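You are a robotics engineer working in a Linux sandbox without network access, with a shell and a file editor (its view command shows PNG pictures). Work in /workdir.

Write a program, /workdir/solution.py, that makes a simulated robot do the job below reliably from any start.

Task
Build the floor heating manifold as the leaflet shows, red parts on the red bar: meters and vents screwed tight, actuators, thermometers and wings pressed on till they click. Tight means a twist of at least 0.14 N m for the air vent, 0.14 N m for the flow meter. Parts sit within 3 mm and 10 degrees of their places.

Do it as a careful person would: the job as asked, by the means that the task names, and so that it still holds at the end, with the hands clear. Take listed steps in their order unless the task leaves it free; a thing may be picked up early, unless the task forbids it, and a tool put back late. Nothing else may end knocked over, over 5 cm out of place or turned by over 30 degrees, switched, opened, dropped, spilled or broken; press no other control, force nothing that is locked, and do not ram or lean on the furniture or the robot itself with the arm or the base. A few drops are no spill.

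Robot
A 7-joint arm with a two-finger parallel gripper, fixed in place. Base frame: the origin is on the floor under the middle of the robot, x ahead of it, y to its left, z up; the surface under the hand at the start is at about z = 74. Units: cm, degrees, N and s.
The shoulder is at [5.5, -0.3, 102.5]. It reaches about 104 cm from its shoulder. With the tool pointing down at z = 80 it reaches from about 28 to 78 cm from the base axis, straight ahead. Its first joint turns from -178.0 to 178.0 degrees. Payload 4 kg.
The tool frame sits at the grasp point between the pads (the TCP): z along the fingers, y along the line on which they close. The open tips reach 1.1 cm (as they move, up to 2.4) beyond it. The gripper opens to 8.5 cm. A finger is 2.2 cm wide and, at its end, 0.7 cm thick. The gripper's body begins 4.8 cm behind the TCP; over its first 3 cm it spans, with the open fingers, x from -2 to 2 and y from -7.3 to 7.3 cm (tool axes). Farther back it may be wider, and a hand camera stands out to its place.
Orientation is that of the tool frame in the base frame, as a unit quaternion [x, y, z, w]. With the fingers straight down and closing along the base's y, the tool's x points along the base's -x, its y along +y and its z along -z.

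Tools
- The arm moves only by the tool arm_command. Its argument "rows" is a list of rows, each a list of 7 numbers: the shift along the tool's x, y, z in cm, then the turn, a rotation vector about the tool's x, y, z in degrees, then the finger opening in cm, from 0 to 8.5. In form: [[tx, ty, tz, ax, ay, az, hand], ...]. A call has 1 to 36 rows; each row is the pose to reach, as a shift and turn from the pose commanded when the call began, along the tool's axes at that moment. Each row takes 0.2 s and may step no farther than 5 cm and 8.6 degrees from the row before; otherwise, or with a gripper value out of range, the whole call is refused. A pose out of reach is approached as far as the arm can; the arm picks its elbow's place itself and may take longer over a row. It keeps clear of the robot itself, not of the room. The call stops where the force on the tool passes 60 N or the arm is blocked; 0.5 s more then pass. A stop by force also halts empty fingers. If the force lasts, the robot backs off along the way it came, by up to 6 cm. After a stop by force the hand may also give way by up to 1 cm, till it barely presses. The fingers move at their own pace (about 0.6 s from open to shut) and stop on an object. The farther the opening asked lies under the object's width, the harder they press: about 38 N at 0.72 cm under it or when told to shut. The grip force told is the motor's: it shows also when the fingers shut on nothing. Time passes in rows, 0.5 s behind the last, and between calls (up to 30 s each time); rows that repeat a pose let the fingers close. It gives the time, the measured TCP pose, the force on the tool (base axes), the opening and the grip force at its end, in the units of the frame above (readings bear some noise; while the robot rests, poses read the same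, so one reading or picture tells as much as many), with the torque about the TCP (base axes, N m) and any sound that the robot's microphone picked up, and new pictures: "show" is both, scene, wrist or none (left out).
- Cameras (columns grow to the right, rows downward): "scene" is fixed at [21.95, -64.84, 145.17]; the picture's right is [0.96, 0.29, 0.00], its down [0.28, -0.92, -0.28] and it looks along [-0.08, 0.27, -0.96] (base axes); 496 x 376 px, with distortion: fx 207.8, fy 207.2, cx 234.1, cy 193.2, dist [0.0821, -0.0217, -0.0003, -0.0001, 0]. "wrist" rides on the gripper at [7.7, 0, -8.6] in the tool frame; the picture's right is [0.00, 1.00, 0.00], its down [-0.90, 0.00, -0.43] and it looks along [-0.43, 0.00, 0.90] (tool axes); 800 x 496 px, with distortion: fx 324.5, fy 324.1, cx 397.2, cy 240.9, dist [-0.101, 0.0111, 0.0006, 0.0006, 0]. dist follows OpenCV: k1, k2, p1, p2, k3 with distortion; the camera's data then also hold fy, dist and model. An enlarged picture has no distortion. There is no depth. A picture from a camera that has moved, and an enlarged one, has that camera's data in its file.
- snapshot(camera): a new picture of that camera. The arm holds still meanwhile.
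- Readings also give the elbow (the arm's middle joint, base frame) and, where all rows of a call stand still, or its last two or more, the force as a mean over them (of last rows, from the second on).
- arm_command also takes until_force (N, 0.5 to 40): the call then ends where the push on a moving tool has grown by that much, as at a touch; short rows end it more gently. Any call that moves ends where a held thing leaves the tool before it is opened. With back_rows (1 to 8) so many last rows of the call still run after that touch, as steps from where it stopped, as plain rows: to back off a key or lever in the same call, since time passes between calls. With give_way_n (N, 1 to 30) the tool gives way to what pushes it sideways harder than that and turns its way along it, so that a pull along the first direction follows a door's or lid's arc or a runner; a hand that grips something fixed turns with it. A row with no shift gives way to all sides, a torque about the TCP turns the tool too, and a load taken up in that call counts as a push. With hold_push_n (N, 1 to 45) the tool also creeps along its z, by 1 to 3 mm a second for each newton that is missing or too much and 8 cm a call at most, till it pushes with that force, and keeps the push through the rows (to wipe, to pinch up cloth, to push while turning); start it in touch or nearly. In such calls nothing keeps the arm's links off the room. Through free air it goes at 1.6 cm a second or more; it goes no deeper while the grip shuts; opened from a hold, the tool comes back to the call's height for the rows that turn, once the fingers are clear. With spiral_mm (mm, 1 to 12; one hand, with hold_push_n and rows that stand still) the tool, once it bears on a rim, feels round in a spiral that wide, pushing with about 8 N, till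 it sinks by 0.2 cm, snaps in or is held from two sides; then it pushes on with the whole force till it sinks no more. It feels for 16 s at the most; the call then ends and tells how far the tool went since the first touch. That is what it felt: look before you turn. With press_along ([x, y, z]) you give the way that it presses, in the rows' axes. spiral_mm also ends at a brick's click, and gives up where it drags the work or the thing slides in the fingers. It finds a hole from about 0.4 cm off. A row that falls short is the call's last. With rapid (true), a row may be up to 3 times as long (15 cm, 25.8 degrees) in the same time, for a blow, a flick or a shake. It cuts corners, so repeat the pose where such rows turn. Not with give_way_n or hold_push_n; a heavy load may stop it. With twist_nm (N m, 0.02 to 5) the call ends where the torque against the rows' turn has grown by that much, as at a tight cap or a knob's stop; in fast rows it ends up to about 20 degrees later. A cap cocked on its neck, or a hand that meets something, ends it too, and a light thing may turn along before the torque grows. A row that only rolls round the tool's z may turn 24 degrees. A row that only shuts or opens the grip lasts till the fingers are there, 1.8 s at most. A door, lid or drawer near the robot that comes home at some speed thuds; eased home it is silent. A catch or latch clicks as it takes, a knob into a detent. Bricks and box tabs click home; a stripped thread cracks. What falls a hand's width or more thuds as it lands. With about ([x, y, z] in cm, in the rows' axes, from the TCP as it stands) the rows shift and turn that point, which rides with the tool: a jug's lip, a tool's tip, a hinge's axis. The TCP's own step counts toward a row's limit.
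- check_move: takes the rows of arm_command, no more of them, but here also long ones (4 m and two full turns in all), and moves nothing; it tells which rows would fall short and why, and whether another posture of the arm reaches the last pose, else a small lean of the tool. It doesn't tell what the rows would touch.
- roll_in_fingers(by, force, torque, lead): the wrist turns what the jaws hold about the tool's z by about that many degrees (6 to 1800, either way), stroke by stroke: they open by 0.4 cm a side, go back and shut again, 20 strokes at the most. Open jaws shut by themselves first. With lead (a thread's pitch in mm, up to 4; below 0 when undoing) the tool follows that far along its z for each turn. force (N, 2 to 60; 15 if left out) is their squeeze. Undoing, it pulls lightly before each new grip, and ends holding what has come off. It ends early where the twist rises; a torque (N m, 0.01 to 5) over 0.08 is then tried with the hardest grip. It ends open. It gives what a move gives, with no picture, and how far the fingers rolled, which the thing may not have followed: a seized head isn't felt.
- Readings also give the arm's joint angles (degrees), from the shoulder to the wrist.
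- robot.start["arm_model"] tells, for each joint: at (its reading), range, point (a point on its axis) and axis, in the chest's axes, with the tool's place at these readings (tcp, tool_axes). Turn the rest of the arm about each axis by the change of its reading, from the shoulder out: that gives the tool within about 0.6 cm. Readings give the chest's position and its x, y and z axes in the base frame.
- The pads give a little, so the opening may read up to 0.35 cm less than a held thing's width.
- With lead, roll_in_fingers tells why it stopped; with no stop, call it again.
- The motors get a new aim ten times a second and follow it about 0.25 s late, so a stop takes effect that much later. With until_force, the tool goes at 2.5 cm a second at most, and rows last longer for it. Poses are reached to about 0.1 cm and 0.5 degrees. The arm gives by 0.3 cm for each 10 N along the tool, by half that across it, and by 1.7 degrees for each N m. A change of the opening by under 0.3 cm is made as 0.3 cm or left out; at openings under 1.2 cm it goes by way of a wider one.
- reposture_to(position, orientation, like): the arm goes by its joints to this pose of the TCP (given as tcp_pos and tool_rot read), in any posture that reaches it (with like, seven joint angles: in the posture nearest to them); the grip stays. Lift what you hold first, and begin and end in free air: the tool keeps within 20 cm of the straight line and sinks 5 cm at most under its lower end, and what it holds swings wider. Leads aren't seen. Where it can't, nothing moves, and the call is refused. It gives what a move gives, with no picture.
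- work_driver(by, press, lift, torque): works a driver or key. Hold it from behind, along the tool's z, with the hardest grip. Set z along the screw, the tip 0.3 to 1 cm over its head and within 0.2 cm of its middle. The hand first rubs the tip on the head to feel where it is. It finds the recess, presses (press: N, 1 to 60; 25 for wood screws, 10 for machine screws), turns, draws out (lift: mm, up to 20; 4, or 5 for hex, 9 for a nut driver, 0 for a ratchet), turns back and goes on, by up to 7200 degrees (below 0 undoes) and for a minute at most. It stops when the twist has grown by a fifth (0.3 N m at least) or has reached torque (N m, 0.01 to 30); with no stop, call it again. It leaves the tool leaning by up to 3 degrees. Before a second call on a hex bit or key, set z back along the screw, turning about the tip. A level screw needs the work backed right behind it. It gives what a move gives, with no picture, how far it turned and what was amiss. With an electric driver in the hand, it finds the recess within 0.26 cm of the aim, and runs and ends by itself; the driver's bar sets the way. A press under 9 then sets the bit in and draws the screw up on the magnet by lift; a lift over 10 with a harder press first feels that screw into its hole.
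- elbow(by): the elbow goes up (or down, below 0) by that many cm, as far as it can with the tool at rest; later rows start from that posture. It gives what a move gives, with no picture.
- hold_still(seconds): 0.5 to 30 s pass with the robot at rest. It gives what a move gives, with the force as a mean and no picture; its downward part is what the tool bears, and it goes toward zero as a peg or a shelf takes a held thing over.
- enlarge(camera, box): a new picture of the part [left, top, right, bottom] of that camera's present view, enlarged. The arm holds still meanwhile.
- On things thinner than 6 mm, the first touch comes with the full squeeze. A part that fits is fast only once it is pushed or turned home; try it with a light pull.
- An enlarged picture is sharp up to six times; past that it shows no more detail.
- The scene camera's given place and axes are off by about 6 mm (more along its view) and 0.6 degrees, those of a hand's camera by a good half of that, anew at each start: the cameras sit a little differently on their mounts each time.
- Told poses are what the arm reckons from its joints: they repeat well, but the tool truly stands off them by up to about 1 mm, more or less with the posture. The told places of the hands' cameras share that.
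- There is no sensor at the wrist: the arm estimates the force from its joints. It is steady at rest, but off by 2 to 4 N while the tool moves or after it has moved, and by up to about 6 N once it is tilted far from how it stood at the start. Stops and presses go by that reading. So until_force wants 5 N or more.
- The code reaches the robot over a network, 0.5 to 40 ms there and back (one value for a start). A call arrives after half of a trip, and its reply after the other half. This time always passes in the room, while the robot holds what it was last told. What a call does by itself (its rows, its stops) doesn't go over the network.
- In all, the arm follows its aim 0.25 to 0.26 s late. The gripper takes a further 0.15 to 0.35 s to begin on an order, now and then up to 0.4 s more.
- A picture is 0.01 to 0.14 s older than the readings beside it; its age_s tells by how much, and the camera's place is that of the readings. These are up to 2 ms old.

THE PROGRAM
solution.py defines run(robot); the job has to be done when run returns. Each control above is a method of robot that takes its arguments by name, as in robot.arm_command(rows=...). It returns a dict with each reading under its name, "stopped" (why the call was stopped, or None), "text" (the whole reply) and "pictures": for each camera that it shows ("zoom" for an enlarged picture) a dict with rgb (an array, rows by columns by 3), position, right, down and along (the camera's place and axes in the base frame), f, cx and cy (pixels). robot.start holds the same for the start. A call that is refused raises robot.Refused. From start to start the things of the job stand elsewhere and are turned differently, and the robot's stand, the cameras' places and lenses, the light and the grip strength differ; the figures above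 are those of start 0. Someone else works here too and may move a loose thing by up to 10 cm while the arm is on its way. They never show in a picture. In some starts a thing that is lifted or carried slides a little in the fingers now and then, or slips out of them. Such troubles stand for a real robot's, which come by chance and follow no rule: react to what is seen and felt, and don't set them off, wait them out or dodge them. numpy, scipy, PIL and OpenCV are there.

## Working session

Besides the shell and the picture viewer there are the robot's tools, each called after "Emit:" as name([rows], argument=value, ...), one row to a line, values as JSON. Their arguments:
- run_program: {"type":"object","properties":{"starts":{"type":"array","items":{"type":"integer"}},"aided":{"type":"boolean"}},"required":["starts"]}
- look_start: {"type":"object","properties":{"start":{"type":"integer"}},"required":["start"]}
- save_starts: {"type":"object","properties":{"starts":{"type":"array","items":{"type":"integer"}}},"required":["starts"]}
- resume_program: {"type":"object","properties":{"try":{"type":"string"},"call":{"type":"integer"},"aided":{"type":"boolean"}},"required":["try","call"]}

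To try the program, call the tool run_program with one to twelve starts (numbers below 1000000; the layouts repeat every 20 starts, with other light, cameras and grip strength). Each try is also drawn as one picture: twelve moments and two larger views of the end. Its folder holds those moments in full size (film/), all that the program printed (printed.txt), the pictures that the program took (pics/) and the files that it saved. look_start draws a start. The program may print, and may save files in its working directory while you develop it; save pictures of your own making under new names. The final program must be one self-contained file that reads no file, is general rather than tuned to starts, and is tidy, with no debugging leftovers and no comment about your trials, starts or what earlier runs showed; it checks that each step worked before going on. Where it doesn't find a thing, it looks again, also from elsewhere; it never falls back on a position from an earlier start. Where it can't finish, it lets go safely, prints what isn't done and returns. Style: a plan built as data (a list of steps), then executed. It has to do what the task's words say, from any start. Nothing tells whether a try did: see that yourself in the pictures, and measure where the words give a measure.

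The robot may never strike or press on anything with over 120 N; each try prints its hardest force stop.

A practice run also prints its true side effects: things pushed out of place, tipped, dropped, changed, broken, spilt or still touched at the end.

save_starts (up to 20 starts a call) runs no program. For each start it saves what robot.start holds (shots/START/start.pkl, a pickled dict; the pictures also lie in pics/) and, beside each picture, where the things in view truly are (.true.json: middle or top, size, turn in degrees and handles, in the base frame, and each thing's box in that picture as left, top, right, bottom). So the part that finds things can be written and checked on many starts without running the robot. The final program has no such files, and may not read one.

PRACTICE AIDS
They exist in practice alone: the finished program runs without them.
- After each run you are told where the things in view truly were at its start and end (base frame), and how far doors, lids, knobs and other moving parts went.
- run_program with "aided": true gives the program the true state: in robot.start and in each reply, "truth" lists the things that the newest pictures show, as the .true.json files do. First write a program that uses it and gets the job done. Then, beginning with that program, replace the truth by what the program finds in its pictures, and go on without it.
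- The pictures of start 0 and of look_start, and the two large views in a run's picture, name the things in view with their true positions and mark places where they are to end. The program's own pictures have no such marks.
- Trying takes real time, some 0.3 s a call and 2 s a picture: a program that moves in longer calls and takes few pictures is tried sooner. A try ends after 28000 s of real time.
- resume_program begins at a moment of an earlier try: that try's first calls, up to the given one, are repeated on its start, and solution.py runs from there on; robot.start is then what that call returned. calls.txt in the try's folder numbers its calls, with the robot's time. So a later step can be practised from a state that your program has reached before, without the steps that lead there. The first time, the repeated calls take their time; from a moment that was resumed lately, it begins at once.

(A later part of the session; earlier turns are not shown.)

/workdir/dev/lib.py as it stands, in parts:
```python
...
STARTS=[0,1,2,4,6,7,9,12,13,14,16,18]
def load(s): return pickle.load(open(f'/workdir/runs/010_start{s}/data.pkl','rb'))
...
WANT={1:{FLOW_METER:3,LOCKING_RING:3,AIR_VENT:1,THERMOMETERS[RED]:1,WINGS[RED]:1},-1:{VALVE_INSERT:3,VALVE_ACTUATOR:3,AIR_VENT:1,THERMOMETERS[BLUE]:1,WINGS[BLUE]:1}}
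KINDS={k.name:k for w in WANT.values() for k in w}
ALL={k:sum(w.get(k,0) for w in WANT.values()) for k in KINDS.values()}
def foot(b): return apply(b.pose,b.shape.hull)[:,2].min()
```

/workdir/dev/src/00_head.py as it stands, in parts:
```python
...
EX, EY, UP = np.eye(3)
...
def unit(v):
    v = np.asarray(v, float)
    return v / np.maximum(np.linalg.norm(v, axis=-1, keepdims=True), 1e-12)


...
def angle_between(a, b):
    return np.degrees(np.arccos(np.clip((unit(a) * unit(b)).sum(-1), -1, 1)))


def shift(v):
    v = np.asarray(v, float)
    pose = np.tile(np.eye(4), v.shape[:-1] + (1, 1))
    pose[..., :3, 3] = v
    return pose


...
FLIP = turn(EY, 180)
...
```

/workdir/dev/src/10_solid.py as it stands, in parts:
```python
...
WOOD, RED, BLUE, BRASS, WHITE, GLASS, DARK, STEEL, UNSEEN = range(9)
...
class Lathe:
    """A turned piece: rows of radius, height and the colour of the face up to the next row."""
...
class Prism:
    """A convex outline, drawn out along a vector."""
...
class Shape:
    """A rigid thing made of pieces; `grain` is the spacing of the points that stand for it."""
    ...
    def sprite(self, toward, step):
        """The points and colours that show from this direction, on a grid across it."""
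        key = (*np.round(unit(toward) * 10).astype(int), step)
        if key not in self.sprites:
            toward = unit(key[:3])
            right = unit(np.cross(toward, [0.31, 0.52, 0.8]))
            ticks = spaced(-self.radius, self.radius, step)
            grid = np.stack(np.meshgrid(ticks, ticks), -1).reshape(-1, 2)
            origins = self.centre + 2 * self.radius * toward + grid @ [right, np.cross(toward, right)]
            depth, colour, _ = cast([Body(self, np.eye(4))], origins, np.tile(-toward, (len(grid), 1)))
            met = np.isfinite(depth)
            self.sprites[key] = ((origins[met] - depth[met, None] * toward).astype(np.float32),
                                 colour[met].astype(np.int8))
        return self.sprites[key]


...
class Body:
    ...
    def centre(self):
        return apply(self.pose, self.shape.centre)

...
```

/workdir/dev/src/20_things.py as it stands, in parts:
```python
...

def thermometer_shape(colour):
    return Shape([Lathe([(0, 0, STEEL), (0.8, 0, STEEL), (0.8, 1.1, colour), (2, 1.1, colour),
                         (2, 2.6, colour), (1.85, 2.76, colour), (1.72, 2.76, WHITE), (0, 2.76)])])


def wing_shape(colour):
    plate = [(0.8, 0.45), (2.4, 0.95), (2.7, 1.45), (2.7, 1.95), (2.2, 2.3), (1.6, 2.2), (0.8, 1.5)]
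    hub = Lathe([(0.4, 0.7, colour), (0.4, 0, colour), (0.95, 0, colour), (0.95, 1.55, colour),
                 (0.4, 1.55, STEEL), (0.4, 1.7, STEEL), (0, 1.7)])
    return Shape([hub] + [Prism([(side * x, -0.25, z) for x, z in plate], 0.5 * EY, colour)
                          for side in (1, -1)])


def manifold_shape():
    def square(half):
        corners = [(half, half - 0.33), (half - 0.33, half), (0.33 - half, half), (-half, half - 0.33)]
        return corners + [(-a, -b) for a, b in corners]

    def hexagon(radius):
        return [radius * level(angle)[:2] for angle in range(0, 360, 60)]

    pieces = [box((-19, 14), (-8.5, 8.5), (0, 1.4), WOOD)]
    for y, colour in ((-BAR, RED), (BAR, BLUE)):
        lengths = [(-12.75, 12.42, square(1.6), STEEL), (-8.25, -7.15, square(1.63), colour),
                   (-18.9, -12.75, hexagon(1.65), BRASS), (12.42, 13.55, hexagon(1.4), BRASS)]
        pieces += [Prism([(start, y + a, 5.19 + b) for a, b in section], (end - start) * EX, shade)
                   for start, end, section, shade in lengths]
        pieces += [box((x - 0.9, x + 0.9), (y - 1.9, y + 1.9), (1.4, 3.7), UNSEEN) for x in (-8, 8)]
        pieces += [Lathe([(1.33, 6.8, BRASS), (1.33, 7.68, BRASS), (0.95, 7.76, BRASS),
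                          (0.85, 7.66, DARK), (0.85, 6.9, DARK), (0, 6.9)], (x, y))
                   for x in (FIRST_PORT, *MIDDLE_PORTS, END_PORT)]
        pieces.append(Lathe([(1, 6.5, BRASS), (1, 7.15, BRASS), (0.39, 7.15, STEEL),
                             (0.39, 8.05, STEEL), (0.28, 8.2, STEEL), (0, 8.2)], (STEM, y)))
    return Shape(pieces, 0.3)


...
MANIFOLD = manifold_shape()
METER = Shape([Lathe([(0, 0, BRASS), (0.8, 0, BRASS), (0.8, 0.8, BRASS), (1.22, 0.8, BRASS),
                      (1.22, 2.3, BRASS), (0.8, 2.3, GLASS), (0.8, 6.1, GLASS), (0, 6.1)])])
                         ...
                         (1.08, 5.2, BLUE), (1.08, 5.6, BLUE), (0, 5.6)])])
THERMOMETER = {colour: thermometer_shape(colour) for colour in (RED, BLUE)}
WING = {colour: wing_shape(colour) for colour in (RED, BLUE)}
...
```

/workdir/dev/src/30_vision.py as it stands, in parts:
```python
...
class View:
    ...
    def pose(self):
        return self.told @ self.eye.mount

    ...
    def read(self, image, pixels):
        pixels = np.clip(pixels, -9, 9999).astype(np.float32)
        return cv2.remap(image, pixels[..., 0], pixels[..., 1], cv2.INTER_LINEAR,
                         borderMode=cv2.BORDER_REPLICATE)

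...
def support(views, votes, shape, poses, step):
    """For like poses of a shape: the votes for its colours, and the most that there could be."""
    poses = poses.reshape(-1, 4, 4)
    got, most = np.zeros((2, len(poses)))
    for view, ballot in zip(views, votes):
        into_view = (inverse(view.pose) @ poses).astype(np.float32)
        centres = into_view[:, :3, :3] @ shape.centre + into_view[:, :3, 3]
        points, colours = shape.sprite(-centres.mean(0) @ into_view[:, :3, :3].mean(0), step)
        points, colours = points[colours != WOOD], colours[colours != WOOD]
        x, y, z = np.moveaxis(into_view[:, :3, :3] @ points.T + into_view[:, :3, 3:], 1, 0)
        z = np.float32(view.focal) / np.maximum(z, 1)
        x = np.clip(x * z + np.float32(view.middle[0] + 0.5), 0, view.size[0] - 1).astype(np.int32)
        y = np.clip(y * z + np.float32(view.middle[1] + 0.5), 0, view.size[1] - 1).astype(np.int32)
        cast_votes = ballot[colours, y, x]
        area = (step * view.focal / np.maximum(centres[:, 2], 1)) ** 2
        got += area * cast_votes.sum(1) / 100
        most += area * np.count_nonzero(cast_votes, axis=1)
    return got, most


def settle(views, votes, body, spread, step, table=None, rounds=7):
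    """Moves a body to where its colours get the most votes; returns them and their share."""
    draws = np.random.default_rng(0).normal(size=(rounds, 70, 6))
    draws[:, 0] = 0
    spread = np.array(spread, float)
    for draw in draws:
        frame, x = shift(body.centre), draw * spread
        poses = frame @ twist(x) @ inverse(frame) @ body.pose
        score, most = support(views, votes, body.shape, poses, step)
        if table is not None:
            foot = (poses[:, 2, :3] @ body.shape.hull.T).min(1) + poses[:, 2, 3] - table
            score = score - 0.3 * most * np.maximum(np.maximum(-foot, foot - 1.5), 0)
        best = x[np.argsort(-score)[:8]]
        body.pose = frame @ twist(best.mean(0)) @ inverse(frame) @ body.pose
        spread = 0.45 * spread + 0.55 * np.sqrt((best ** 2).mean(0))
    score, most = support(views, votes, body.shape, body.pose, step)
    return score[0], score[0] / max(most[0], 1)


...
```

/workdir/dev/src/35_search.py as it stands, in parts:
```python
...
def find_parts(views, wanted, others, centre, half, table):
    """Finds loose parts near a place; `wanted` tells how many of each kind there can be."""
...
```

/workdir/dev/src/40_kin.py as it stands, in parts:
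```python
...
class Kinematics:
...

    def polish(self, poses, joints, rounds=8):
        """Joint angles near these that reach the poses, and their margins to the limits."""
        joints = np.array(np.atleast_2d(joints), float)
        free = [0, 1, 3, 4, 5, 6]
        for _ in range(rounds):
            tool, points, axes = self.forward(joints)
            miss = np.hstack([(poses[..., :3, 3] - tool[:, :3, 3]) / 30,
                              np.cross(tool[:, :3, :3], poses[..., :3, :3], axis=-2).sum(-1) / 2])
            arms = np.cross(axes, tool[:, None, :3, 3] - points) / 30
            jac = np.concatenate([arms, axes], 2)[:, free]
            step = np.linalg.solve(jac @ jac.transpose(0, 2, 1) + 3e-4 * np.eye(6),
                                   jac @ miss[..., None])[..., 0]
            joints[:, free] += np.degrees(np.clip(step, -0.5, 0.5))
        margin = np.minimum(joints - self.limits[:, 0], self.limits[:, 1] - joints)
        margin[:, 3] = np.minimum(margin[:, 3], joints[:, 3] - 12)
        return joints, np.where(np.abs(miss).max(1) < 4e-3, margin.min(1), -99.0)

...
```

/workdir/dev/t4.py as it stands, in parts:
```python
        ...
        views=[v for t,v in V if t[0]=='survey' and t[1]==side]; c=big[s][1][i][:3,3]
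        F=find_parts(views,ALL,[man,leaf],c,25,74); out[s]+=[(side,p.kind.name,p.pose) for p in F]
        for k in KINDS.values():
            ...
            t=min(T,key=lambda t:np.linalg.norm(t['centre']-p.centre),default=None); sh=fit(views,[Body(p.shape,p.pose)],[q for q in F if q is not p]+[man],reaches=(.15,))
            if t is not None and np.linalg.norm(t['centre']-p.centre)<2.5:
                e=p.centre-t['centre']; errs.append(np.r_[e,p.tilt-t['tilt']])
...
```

View /workdir/v/a.png

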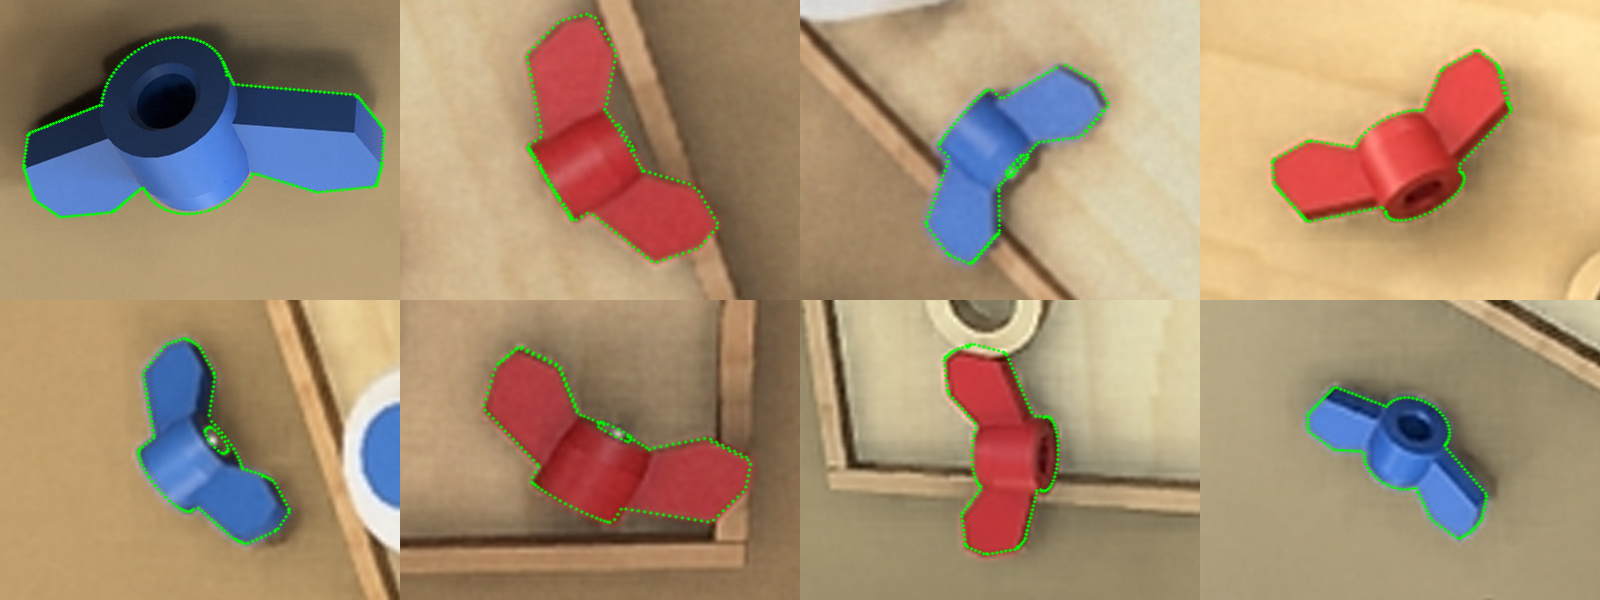

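```bash
cd /workdir; python3 - <<'E'
p='/workdir/dev/src/20_things.py'; s=open(p).read()
a=s.index('def thermometer_shape'); b=s.index('def manifold_shape')
s=s[:a]+'''def thermometer_shape(colour):
    return Shape([Lathe([(0, 0, STEEL), (0.75, 0, STEEL), (0.75, 1.23, colour), (2, 1.23, colour),
                         (2, 2.67, colour), (1.89, 2.76, colour), (1.72, 2.76, WHITE), (0, 2.76)])])


def wing_shape(colour):
    plate = [(0.8, 0.32), (2.49, 0.9), (2.7, 1.77), (2.5, 2.3), (1.61, 2.3), (0.8, 1.63)]
    hub = Lathe([(0.42, 1.2, colour), (0.42, 0, colour), (0.92, 0, colour), (0.92, 1.58, colour),
                 (0.35, 1.58, STEEL), (0.35, 1.68, STEEL), (0, 1.68)])
    return Shape([hub] + [Prism([(side * x, -0.285, z) for x, z in plate], 0.57 * EY, colour)
                          for side in (1, -1)], 0.15)


'''+s[b:]
a=s.index('METER = Shape'); b=s.index('THERMOMETER = {')
s=s[:a]+'''METER = Shape([Lathe([(0, 0, BRASS), (0.745, 0, BRASS), (0.745, 0.88, BRASS), (1.22, 0.88, BRASS),
                      (1.22, 2.24, BRASS), (0.79, 2.24, GLASS), (0.79, 5.86, GLASS),
                      (0.6, 6.1, GLASS), (0, 6.1)])])
RING = Shape([Lathe([(0.845, 0, RED), (1.475, 0, RED), (1.475, 1.2, RED), (0.845, 1.2, RED),
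                     (0.845, 0)])], 0.15)
INSERT = Shape([Lathe([(0, 0, BRASS), (0.72, 0, BRASS), (0.72, 0.85, BRASS), (1.135, 0.85, BRASS),
                       (1.135, 2.12, BRASS), (1.035, 2.22, BRASS), (0.24, 2.22, STEEL),
                       (0.24, 2.9, STEEL), (0, 2.9)])], 0.15)
VENT = Shape([Lathe([(0, 0, BRASS), (0.755, 0, BRASS), (0.755, 0.88, BRASS), (1.2, 0.88, BRASS),
                     (1.575, 1.24, BRASS), (1.6, 4.39, BRASS), (1.285, 4.84, BRASS),
                     (0.485, 4.84, DARK), (0.485, 5.63, DARK), (0, 5.63)])])
ACTUATOR = Shape([Lathe([(0, 1.6, GLASS), (1.5, 1.6, GLASS), (1.5, 0, WHITE), (2, 0, WHITE),
                         (2, 0.6, BLUE), (2, 1.07, WHITE), (2, 4.8, WHITE), (1.75, 5.18, WHITE),
                         (1.06, 5.18, BLUE), (1.06, 5.6, BLUE), (0, 5.6)])])
'''+s[b:]
open(p,'w').write(s)
p='/workdir/dev/src/10_solid.py'; s=open(p).read()
s=s.replace('''        """The points and colours that show from this direction, on a grid across it."""''','''        """The points and colours that show from this direction, on a grid across it.

        The third value is a quadratic form: the squared area of a point, from nearby directions.
        """''')
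s=s.replace('''            met = np.isfinite(depth)
            self.sprites[key] = ((origins[met] - depth[met, None] * toward).astype(np.float32),
                                 colour[met].astype(np.int8))''','''            met = np.isfinite(depth) & (colour != WOOD)
            points = origins[met] - depth[met, None] * toward
            form = np.linalg.inv(np.cov(points.T) + 0.01 * np.eye(3))
            self.sprites[key] = (points.astype(np.float32), colour[met].astype(np.int8),
                                 step ** 4 * form / (toward @ form @ toward))''')
open(p,'w').write(s)
p='/workdir/dev/src/30_vision.py'; s=open(p).read()
s=s.replace('''        points, colours = shape.sprite(-centres.mean(0) @ into_view[:, :3, :3].mean(0), step)
        points, colours = points[colours != WOOD], colours[colours != WOOD]
''','''        toward = -unit((centres[:, None] @ into_view[:, :3, :3])[:, 0])
        points, colours, form = shape.sprite(toward.mean(0), step)
''')
s=s.replace('''        area = (step * view.focal / np.maximum(centres[:, 2], 1)) ** 2
''','''        area = np.sqrt((toward @ form * toward).sum(1)) * (view.focal / np.maximum(centres[:, 2], 1)) ** 2
''')
s=s.replace('''    spread = np.array(spread, float)
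    for draw in draws:
        frame, x = shift(body.centre), draw * spread''','''    scatter = np.diag(np.square(spread) + 1e-9)
    for draw in draws:
        frame, x = shift(body.centre), draw @ np.linalg.cholesky(scatter).T''')
s=s.replace('''        best = x[np.argsort(-score)[:8]]''','''        best = x[np.argsort(-score)[:10]]''')
s=s.replace('''        spread = 0.45 * spread + 0.55 * np.sqrt((best ** 2).mean(0))''','''        scatter = 0.35 * scatter + 0.65 * best.T @ best / len(best)''')
s=s.replace("rounds=7):","rounds=8):").replace("size=(rounds, 70, 6)","size=(rounds, 80, 6)")
open(p,'w').write(s)
p='/workdir/dev/t4.py'; s=open(p).read()
s=s.replace("            if t is not None and np","            if p.kind is LOCKING_RING and p.tilt>90: p.pose=p.pose@shift([0,0,1.2])@FLIP\n            if t is not None and np")
s=s.replace("find_parts(views,ALL,","find_parts(views,WANT[side],")
open(p,'w').write(s)
E
python3 dev/t4.py
```

```text
0 6.5s n 14 med [ 0.02 -0.03 -0.01  0.71] mad [0.03 0.08 0.05 1.15]  [locking ring [-0.01  0.03  0.06] tilt 7/0 sh 0.94] COUNT valve insert 2/3; [blue wing [ 0.08 -0.13 -0.16] tilt 70/101 sh 0.79]
1 5.3s n 15 med [0.01 0.1  0.01 0.28] mad [0.05 0.1  0.04 0.36]  [valve insert [ 0.08 -0.04  0.05] tilt 41/2 sh 0.64]
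2 5.5s n 15 med [ 0.02  0.08 -0.03  0.43] mad [0.03 0.08 0.06 0.7 ]  [valve insert [0.1  0.06 0.29] tilt 13/0 sh 0.92]
4 5.4s n 15 med [0.19 0.03 0.   0.45] mad [0.19 0.03 0.04 0.47]  [valve insert [ 0.21  0.21 -0.24] tilt 103/0 sh 0.59]
6 4.3s n 14 med [0.03 0.02 0.09 0.38] mad [0.04 0.04 0.09 0.59]  [flow meter [0.24 0.09 0.09] tilt 89/97 sh 0.81] COUNT valve insert 2/3;
7 5.2s n 15 med [-0.09 -0.02  0.03  0.61] mad [0.09 0.03 0.06 0.81] 
9 5.5s n 15 med [-0.05 -0.08  0.02  0.62] mad [0.07 0.08 0.04 0.66]  [valve insert [ 0.09 -0.14  0.19] tilt 157/0 sh 0.79]
12 5.2s n 14 med [-0.19 -0.1   0.11  0.92] mad [0.19 0.14 0.11 1.61]  COUNT valve insert 2/3; [air vent [-0.19  0.    0.18] tilt 81/90 sh 0.85] [blue thermometer [-0.24  0.03  0.26] tilt 1/0 sh 0.88] [valve insert [-0.24  0.04  0.26] tilt 2/0 sh 0.80] [valve insert [-0.29  0.02  0.23] tilt 0/0 sh 0.83]
13 5.6s n 15 med [ 0.01 -0.12  0.17  1.46] mad [0.08 0.12 0.17 2.03]  [locking ring [ 0.01 -0.21  0.3 ] tilt 6/0 sh 0.74] [blue wing [ 0.03 -0.14  0.36] tilt 85/86 sh 0.85]
14 4.4s n 15 med [-0.04 -0.01  0.    0.58] mad [0.04 0.04 0.03 0.95] 
16 4.8s n 14 med [-0.13 -0.09 -0.01  0.79] mad [0.13 0.09 0.03 0.79]  COUNT valve insert 2/3; [valve insert [-0.06 -0.2  -0.05] tilt 21/0 sh 0.74]
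18 5.0s n 14 med [ 0.16 -0.08 -0.09  0.45] mad [0.16 0.08 0.1  0.58]  COUNT valve insert 2/3; [blue wing [ 0.13 -0.04  0.13] tilt 86/101 sh 0.76]
```

```bash
cd /workdir; python3 - <<'E'
exec(open('/workdir/dev/lib.py').read())
P=pickle.load(open('dev/parts.pkl','rb'))
for s in STARTS:
    print(s,[(n[0],pose[2,:3].round(2).tolist(),round(foot(Body(KINDS[n].shape,pose))-74,1).item()) for side,n,pose in P[s] if 'wing' in n])
from scipy.spatial import ConvexHull
for k in KINDS.values():
    h=ConvexHull(k.shape.hull); R={}
    com={'flow meter':2.4}.get(k.name,k.shape.centre[2])*UP
    for e in h.equations: R.setdefault((int(round(angle_between(-e[:3],UP))),round(abs(e[0]),2).item() if 'wing' in k.name else 0),round(-(e[:3]@com+e[3]),2).item())
    print(k.name,sorted(R.items(),key=lambda x:x[1])[:5])
E
grep -ho '"name": "[a-z ]*"\|"tilt": [0-9]*' shots/*/pics/000_scene.true.json | paste - - | sed 's/"name": //; s/"tilt"://' | sort | uniq -c | awk '{printf "%s %s:%s; ",$3,$NF,$1}'
```

```text
0 [('r', [-0.16, 0.98, -0.13], 0.6), ('b', [-0.18, 0.93, 0.33], 0.1)]
1 [('r', [0.18, 0.98, 0.11], 0.4), ('b', [-0.16, 0.97, -0.18], -0.1)]
2 [('r', [-0.16, 0.96, -0.22], 0.5), ('b', [-0.16, 0.97, -0.18], -0.1)]
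4 [('r', [0.05, 1.0, 0.01], 0.7), ('b', [0.17, 0.98, -0.11], -0.0)]
6 [('r', [0.17, 0.98, 0.08], 0.1), ('b', [0.17, 0.97, -0.18], 0.6)]
7 [('r', [0.14, 0.98, -0.11], 0.5), ('b', [0.01, 0.01, 1.0], 0.6)]
9 [('r', [-0.14, 0.95, 0.3], 0.2), ('b', [-0.16, 0.97, -0.18], 0.5)]
12 [('r', [-0.14, 0.97, 0.18], 0.2), ('b', [-0.31, 0.94, 0.11], 0.0)]
13 [('r', [-0.14, -0.97, -0.2], 0.5), ('b', [0.36, 0.93, 0.07], 0.2)]
14 [('r', [-0.15, 0.98, -0.12], 0.5), ('b', [0.16, 0.98, -0.15], -0.1)]
16 [('r', [0.17, 0.98, -0.13], 0.4), ('b', [0.01, 0.0, 1.0], 0.5)]
18 [('r', [0.13, 0.99, 0.11], 0.1), ('b', [0.11, 0.99, 0.07], 0.6)]
flow meter [((97, 0), 1.18), ((90, 0), 1.2), ((62, 0), 1.78), ((60, 0), 1.81), ((61, 0), 1.81)]
locking ring [((0, 0), 0.6), ((180, 0), 0.6), ((90, 0), 1.46)]
air vent [((90, 0), 1.57), ((57, 0), 2.17), ((56, 0), 2.17), ((124, 0), 2.2), ((125, 0), 2.2)]
red thermometer [((0, 0), 1.38), ((180, 0), 1.38), ((44, 0), 1.5), ((45, 0), 1.51), ((90, 0), 1.99)]
red wing [((90, 0.0), 0.9), ((90, 0.24), 0.92), ((95, 0.23), 0.95), ((130, 0.0), 0.96), ((86, 0.28), 0.99)]
valve insert [((90, 0), 1.12), ((140, 0), 1.25), ((139, 0), 1.25), ((137, 0), 1.26), ((65, 0), 1.27)]
actuator [((90, 0), 1.99), ((122, 0), 2.75), ((123, 0), 2.76), ((124, 0), 2.78), ((125, 0), 2.78)]
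blue thermometer [((0, 0), 1.38), ((180, 0), 1.38), ((44, 0), 1.5), ((45, 0), 1.51), ((90, 0), 1.99)]
blue wing [((90, 0.0), 0.9), ((90, 0.24), 0.92), ((95, 0.23), 0.95), ((130, 0.0), 0.96), ((86, 0.28), 0.99)]
vent" 0:7; vent" 90:32; vent" 96:1; meter" 0:1; meter" 79:1; meter" 80:2; meter" 81:1; meter" 88:3; meter" 97:32; manifold" 0:20; ring" 0:60; thermometer" 0:33; thermometer" 1:1; thermometer" 2:3; thermometer" 45:3; actuator" 0:18; actuator" 90:22; insert" 0:52; insert" 12:1; insert" 2:6; insert" 90:1; wing" 0:4; wing" 101:14; wing" 82:1; wing" 86:1; 
```

```bash
cd /workdir; ls; ls dev dev/src runs; wc -l dev/src/*.py; cat dev/src/00_head.py dev/src/10_solid.py
```

```text
dev
pics
runs
shots
solution.py
start0
v
dev:
base0.py
big.pkl
cal.pkl
collect1.py
data.py
exp_hand.py
lib.py
meas1.py
meas2.py
meas3.py
meas4.py
mont.py
parts.pkl
src
t1.py
t2.py
t3.py
t4.py
t5.py
t6.py
t7.py
t8.py
tk.py
tune.py
x5.pkl

dev/src:
00_head.py
10_solid.py
20_things.py
25_plan.py
30_vision.py
35_search.py
40_kin.py

runs:
002_start3
003_start3
004_start3
005_start5
006_start5
007_start5
008_start5
009_start25
009_start5
010_start0
010_start1
010_start12
010_start13
010_start14
010_start16
010_start18
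010_start2
010_start4
010_start6
010_start7
010_start9
011_start0
  103 dev/src/00_head.py
  183 dev/src/10_solid.py
  112 dev/src/20_things.py
   35 dev/src/25_plan.py
  323 dev/src/30_vision.py
  216 dev/src/35_search.py
   76 dev/src/40_kin.py
 1048 total
"""Builds the floor heating manifold in the order of its leaflet.

The hand camera is calibrated on the manifold's bores. Parts are found by fitting solid models to
enlarged pictures. Each part is gripped in a way that also lets it be set upright on its place,
measured again in the fingers, put on by touch, then screwed or pressed home and looked at.
Units: cm, degrees, N.
"""
from dataclasses import dataclass, field
from functools import cached_property, lru_cache

import cv2
import numpy as np
from scipy.ndimage import gaussian_filter, gaussian_filter1d
from scipy.optimize import least_squares
from scipy.spatial.transform import Rotation

cv2.setNumThreads(1)

EX, EY, UP = np.eye(3)


class Trouble(Exception):
    """A step did not work out; it may be tried again."""


# ---------------------------------------------------------------------------------------------
# Poses (4 x 4 matrices; all helpers also take stacks of them)
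# ---------------------------------------------------------------------------------------------

def unit(v):
    v = np.asarray(v, float)
    return v / np.maximum(np.linalg.norm(v, axis=-1, keepdims=True), 1e-12)


def wrap(angle, period=360.0):
    return (angle + period / 2) % period - period / 2


def heading(v):
    v = np.asarray(v)
    return np.degrees(np.arctan2(v[..., 1], v[..., 0]))


def level(angle):
    """The horizontal unit vector with this heading."""
    return np.array([np.cos(np.radians(angle)), np.sin(np.radians(angle)), 0.0])


def angle_between(a, b):
    return np.degrees(np.arccos(np.clip((unit(a) * unit(b)).sum(-1), -1, 1)))


def shift(v):
    v = np.asarray(v, float)
    pose = np.tile(np.eye(4), v.shape[:-1] + (1, 1))
    pose[..., :3, 3] = v
    return pose


def turn(axis, angle):
    """The rotation about a unit axis through the origin."""
    a = np.radians(np.asarray(angle, float))[..., None, None]
    k = np.zeros((4, 4))
    k[:3, :3] = np.cross(np.eye(3), axis)
    return np.eye(4) + np.sin(a) * k + (1 - np.cos(a)) * (k @ k)


def make_pose(rotation, position):
    pose = shift(position)
    pose[..., :3, :3] = rotation
    return pose


def twist(x):
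    """The pose of a shift (cm) and a rotation vector (degrees)."""
    return make_pose(Rotation.from_rotvec(x[..., 3:], degrees=True).as_matrix(), x[..., :3])


def untwist(pose):
    return np.r_[pose[:3, 3], Rotation.from_matrix(pose[:3, :3]).as_rotvec(degrees=True)]


def inverse(pose):
    return np.linalg.inv(pose)


def apply(pose, points):
    return np.asarray(points, float) @ np.swapaxes(pose[..., :3, :3], -1, -2) + (
        pose[..., None, :3, 3] if pose.ndim > 2 else pose[:3, 3])


def raised(pose, height):
    return shift(height * UP) @ pose


FLIP = turn(EY, 180)


def hand_down(facing, lean=0.0):
    """The tool pointing down, its camera on the side opposite to `facing`; it leans that way."""
    return turn(UP, facing) @ turn(EY, -lean) @ FLIP


# ---------------------------------------------------------------------------------------------
# Solid models
# ---------------------------------------------------------------------------------------------

WOOD, RED, BLUE, BRASS, WHITE, GLASS, DARK, STEEL, UNSEEN = range(9)


def spaced(a, b, step):
    """Evenly spaced points between two ends, the ends left out."""
    count = max(1, round(np.linalg.norm(np.subtract(b, a)) / step))
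    return a + np.multiply.outer((np.arange(count) + 0.5) / count, np.subtract(b, a))


class Lathe:
    """A turned piece: rows of radius, height and the colour of the face up to the next row."""

    def __init__(self, profile, at=(0, 0)):
        self.at = np.r_[at, 0.0]
        self.r, self.z = np.array([row[:2] for row in profile], float).T
        self.colours = np.array([row[2] for row in profile[:-1]])
        self.centre = self.at + UP * (self.z.min() + self.z.max()) / 2
        self.radius = np.hypot(self.r.max(), np.ptp(self.z) / 2)
        self.hull = np.vstack([self.circle(r, z, 0.4)[0] for r, z in zip(self.r, self.z)])

    def hit(self, origins, rays):
        """The distance along each ray to this piece (infinite for a miss) and its colour there."""
        x, y, z = (origins - self.at).T[..., None]
        dx, dy, dz = rays.T[..., None]
        dz = np.where(np.abs(dz) < 1e-4, 1e-4, dz)
        r, dr = self.r[:-1], np.diff(self.r)
        t, dt = (self.z[:-1] - z) / dz, np.diff(self.z) / dz
        x, y, dx, dy = x + t * dx, y + t * dy, dt * dx, dt * dy
        a, b = dx * dx + dy * dy - dr * dr + 1e-12, x * dx + y * dy - r * dr
        square = b * b - a * (x * x + y * y - r * r)
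        s = (np.multiply.outer([-1, 1], np.sqrt(np.abs(square))) - b) / a
        t = t + s * dt
        t = np.where((square >= 0) & (s >= 0) & (s <= 1) & (t > 0), t, np.inf).min(0)
        return t.min(1), self.colours[t.argmin(1)]

    def circle(self, r, z, step):
        a = np.linspace(0, 2 * np.pi, max(8, round(2 * np.pi * r / step)), endpoint=False)
        out = np.c_[np.cos(a), np.sin(a), 0 * a]
        return self.at + r * out + z * UP, np.cross(UP, out)

    def lines(self, eye, step):
        """Points and tangents of the lines that may show as edges from there."""
        lines = [self.circle(r, z, step) for r, z in zip(self.r, self.z) if r > 0]
        eye = eye - self.at
        for r, z, dr, dz in zip(self.r, self.z, np.diff(self.r), np.diff(self.z)):
            grazing = (r + dr * (eye[2] - z) / dz) / (np.hypot(*eye[:2]) + 1e-6) if dz else 1
            for side in (1, -1) if abs(grazing) < 1 else ():
                out = level(heading(eye) + side * np.degrees(np.arccos(grazing)))
                low, along = self.at + r * out + z * UP, dr * out + dz * UP
                points = spaced(low, low + along, step)
                lines.append((points, np.tile(unit(along), (len(points), 1))))
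        return lines

    def skin(self, step):
        rows = np.c_[self.r, self.z]
        rings = np.vstack([rows] + [spaced(a, b, step) for a, b in zip(rows, rows[1:])])
        return np.vstack([self.circle(r, z, step)[0] for r, z in rings])


class Prism:
    """A convex outline, drawn out along a vector."""

    def __init__(self, outline, along, colour):
        self.outline, self.along = np.array(outline, float), np.array(along, float)
        self.colour = colour
        self.hull = np.vstack([self.outline, self.outline + self.along])
        self.centre = self.hull.mean(0)
        self.radius = np.linalg.norm(self.hull - self.centre, axis=1).max()
        self.sides = np.roll(self.outline, -1, 0) - self.outline
        face = np.cross(self.sides[0], self.sides[1])
        normals = unit(np.vstack([np.cross(self.sides, self.along), face, face]))
        anchors = np.vstack([self.outline, self.outline[0], self.outline[0] + self.along])
        self.normals = normals * np.sign(((anchors - self.centre) * normals).sum(1))[:, None]
        self.offsets = (anchors * self.normals).sum(1)

    def hit(self, origins, rays):
        rate = rays @ self.normals.T + 1e-12
        t = (self.offsets - origins @ self.normals.T) / rate
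        enter, leave = np.where(rate < 0, t, 0).max(1), np.where(rate > 0, t, np.inf).min(1)
        return np.where(enter < leave, enter, np.inf), np.full(len(rays), self.colour)

    def lines(self, eye, step):
        starts = np.vstack([self.hull, self.outline])
        runs = np.vstack([self.sides, self.sides, np.tile(self.along, (len(self.sides), 1))])
        lines = [(spaced(start, start + run, step), unit(run)) for start, run in zip(starts, runs)]
        return [(points, np.tile(tangent, (len(points), 1))) for points, tangent in lines]

    def skin(self, step):
        rim = np.vstack([self.outline] + [spaced(a, a + side, step)
                                          for a, side in zip(self.outline, self.sides)])
        first, normal = self.outline[0], self.normals[-1]
        axes = np.array([unit(self.sides[0]), np.cross(normal, unit(self.sides[0]))])
        flat = (self.outline - first) @ axes.T
        grid = np.meshgrid(*[spaced(a, b, step) for a, b in zip(flat.min(0), flat.max(0))])
        face = first + np.stack(grid, -1).reshape(-1, 2) @ axes
        face = face[(face @ self.normals.T - self.offsets).max(1) < 1e-6]
        depths = np.vstack([0 * self.along, spaced(0 * self.along, self.along, step), self.along])
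        return np.vstack([face, face + self.along, (rim[:, None] + depths).reshape(-1, 3)])


def box(x, y, z, colour):
    return Prism([(x[i], y[j], z[0]) for i, j in ((0, 0), (1, 0), (1, 1), (0, 1))],
                 (0, 0, z[1] - z[0]), colour)


class Shape:
    """A rigid thing made of pieces; `grain` is the spacing of the points that stand for it."""

    def __init__(self, pieces, grain=0.2):
        self.pieces, self.grain = pieces, grain
        self.hulls = [piece.hull for piece in pieces]
        self.hull = np.vstack(self.hulls)
        self.centre = (self.hull.min(0) + self.hull.max(0)) / 2
        self.radius = np.linalg.norm(self.hull - self.centre, axis=1).max() + 0.05
        self.sprites = {}

    @cached_property
    def skin(self):
        return np.vstack([piece.skin(0.14) for piece in self.pieces]).astype(np.float32)

    def sprite(self, toward, step):
        """The points and colours that show from this direction, on a grid across it.

        The third value is a quadratic form: the squared area of a point, from nearby directions.
        """
        key = (*np.round(unit(toward) * 10).astype(int), step)
        if key not in self.sprites:
            toward = unit(key[:3])
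            right = unit(np.cross(toward, [0.31, 0.52, 0.8]))
            ticks = spaced(-self.radius, self.radius, step)
            grid = np.stack(np.meshgrid(ticks, ticks), -1).reshape(-1, 2)
            origins = self.centre + 2 * self.radius * toward + grid @ [right, np.cross(toward, right)]
            depth, colour, _ = cast([Body(self, np.eye(4))], origins, np.tile(-toward, (len(grid), 1)))
            met = np.isfinite(depth) & (colour != WOOD)
            points = origins[met] - depth[met, None] * toward
            form = np.linalg.inv(np.cov(points.T) + 0.01 * np.eye(3))
            self.sprites[key] = (points.astype(np.float32), colour[met].astype(np.int8),
                                 step ** 4 * form / (toward @ form @ toward))
        return self.sprites[key]


@dataclass(eq=False)
class Body:
    shape: Shape
    pose: np.ndarray

    @property
    def centre(self):
        return apply(self.pose, self.shape.centre)

    @property
    def tilt(self):
        return angle_between(self.pose[:3, 2], UP)


def rays_near(thing, origins, rays):
    """The indices of the rays that pass through a thing's bounding sphere."""
    offset = thing.centre - origins
    return np.flatnonzero((offset ** 2).sum(1) - (offset * rays).sum(1) ** 2 < thing.radius ** 2)


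def cast(bodies, origins, rays):
    """What each ray meets first: the distance, the colour and the index of the body."""
    origins = np.broadcast_to(origins, rays.shape)
    depth, colour, owner = np.full(len(rays), np.inf), np.full(len(rays), WOOD), np.full(len(rays), -1)
    for index, body in enumerate(bodies):
        rotation = body.pose[:3, :3]
        starts, runs = (origins - body.pose[:3, 3]) @ rotation, rays @ rotation
        near = rays_near(body.shape, starts, runs)
        for piece in body.shape.pieces if len(near) else ():
            some = near[rays_near(piece, starts[near], runs[near])]
            if len(some):
                t, shade = piece.hit(starts[some], runs[some])
                first = t < depth[some]
                some = some[first]
                depth[some], colour[some], owner[some] = t[first], shade[first], index
    return depth, colour, owner
```

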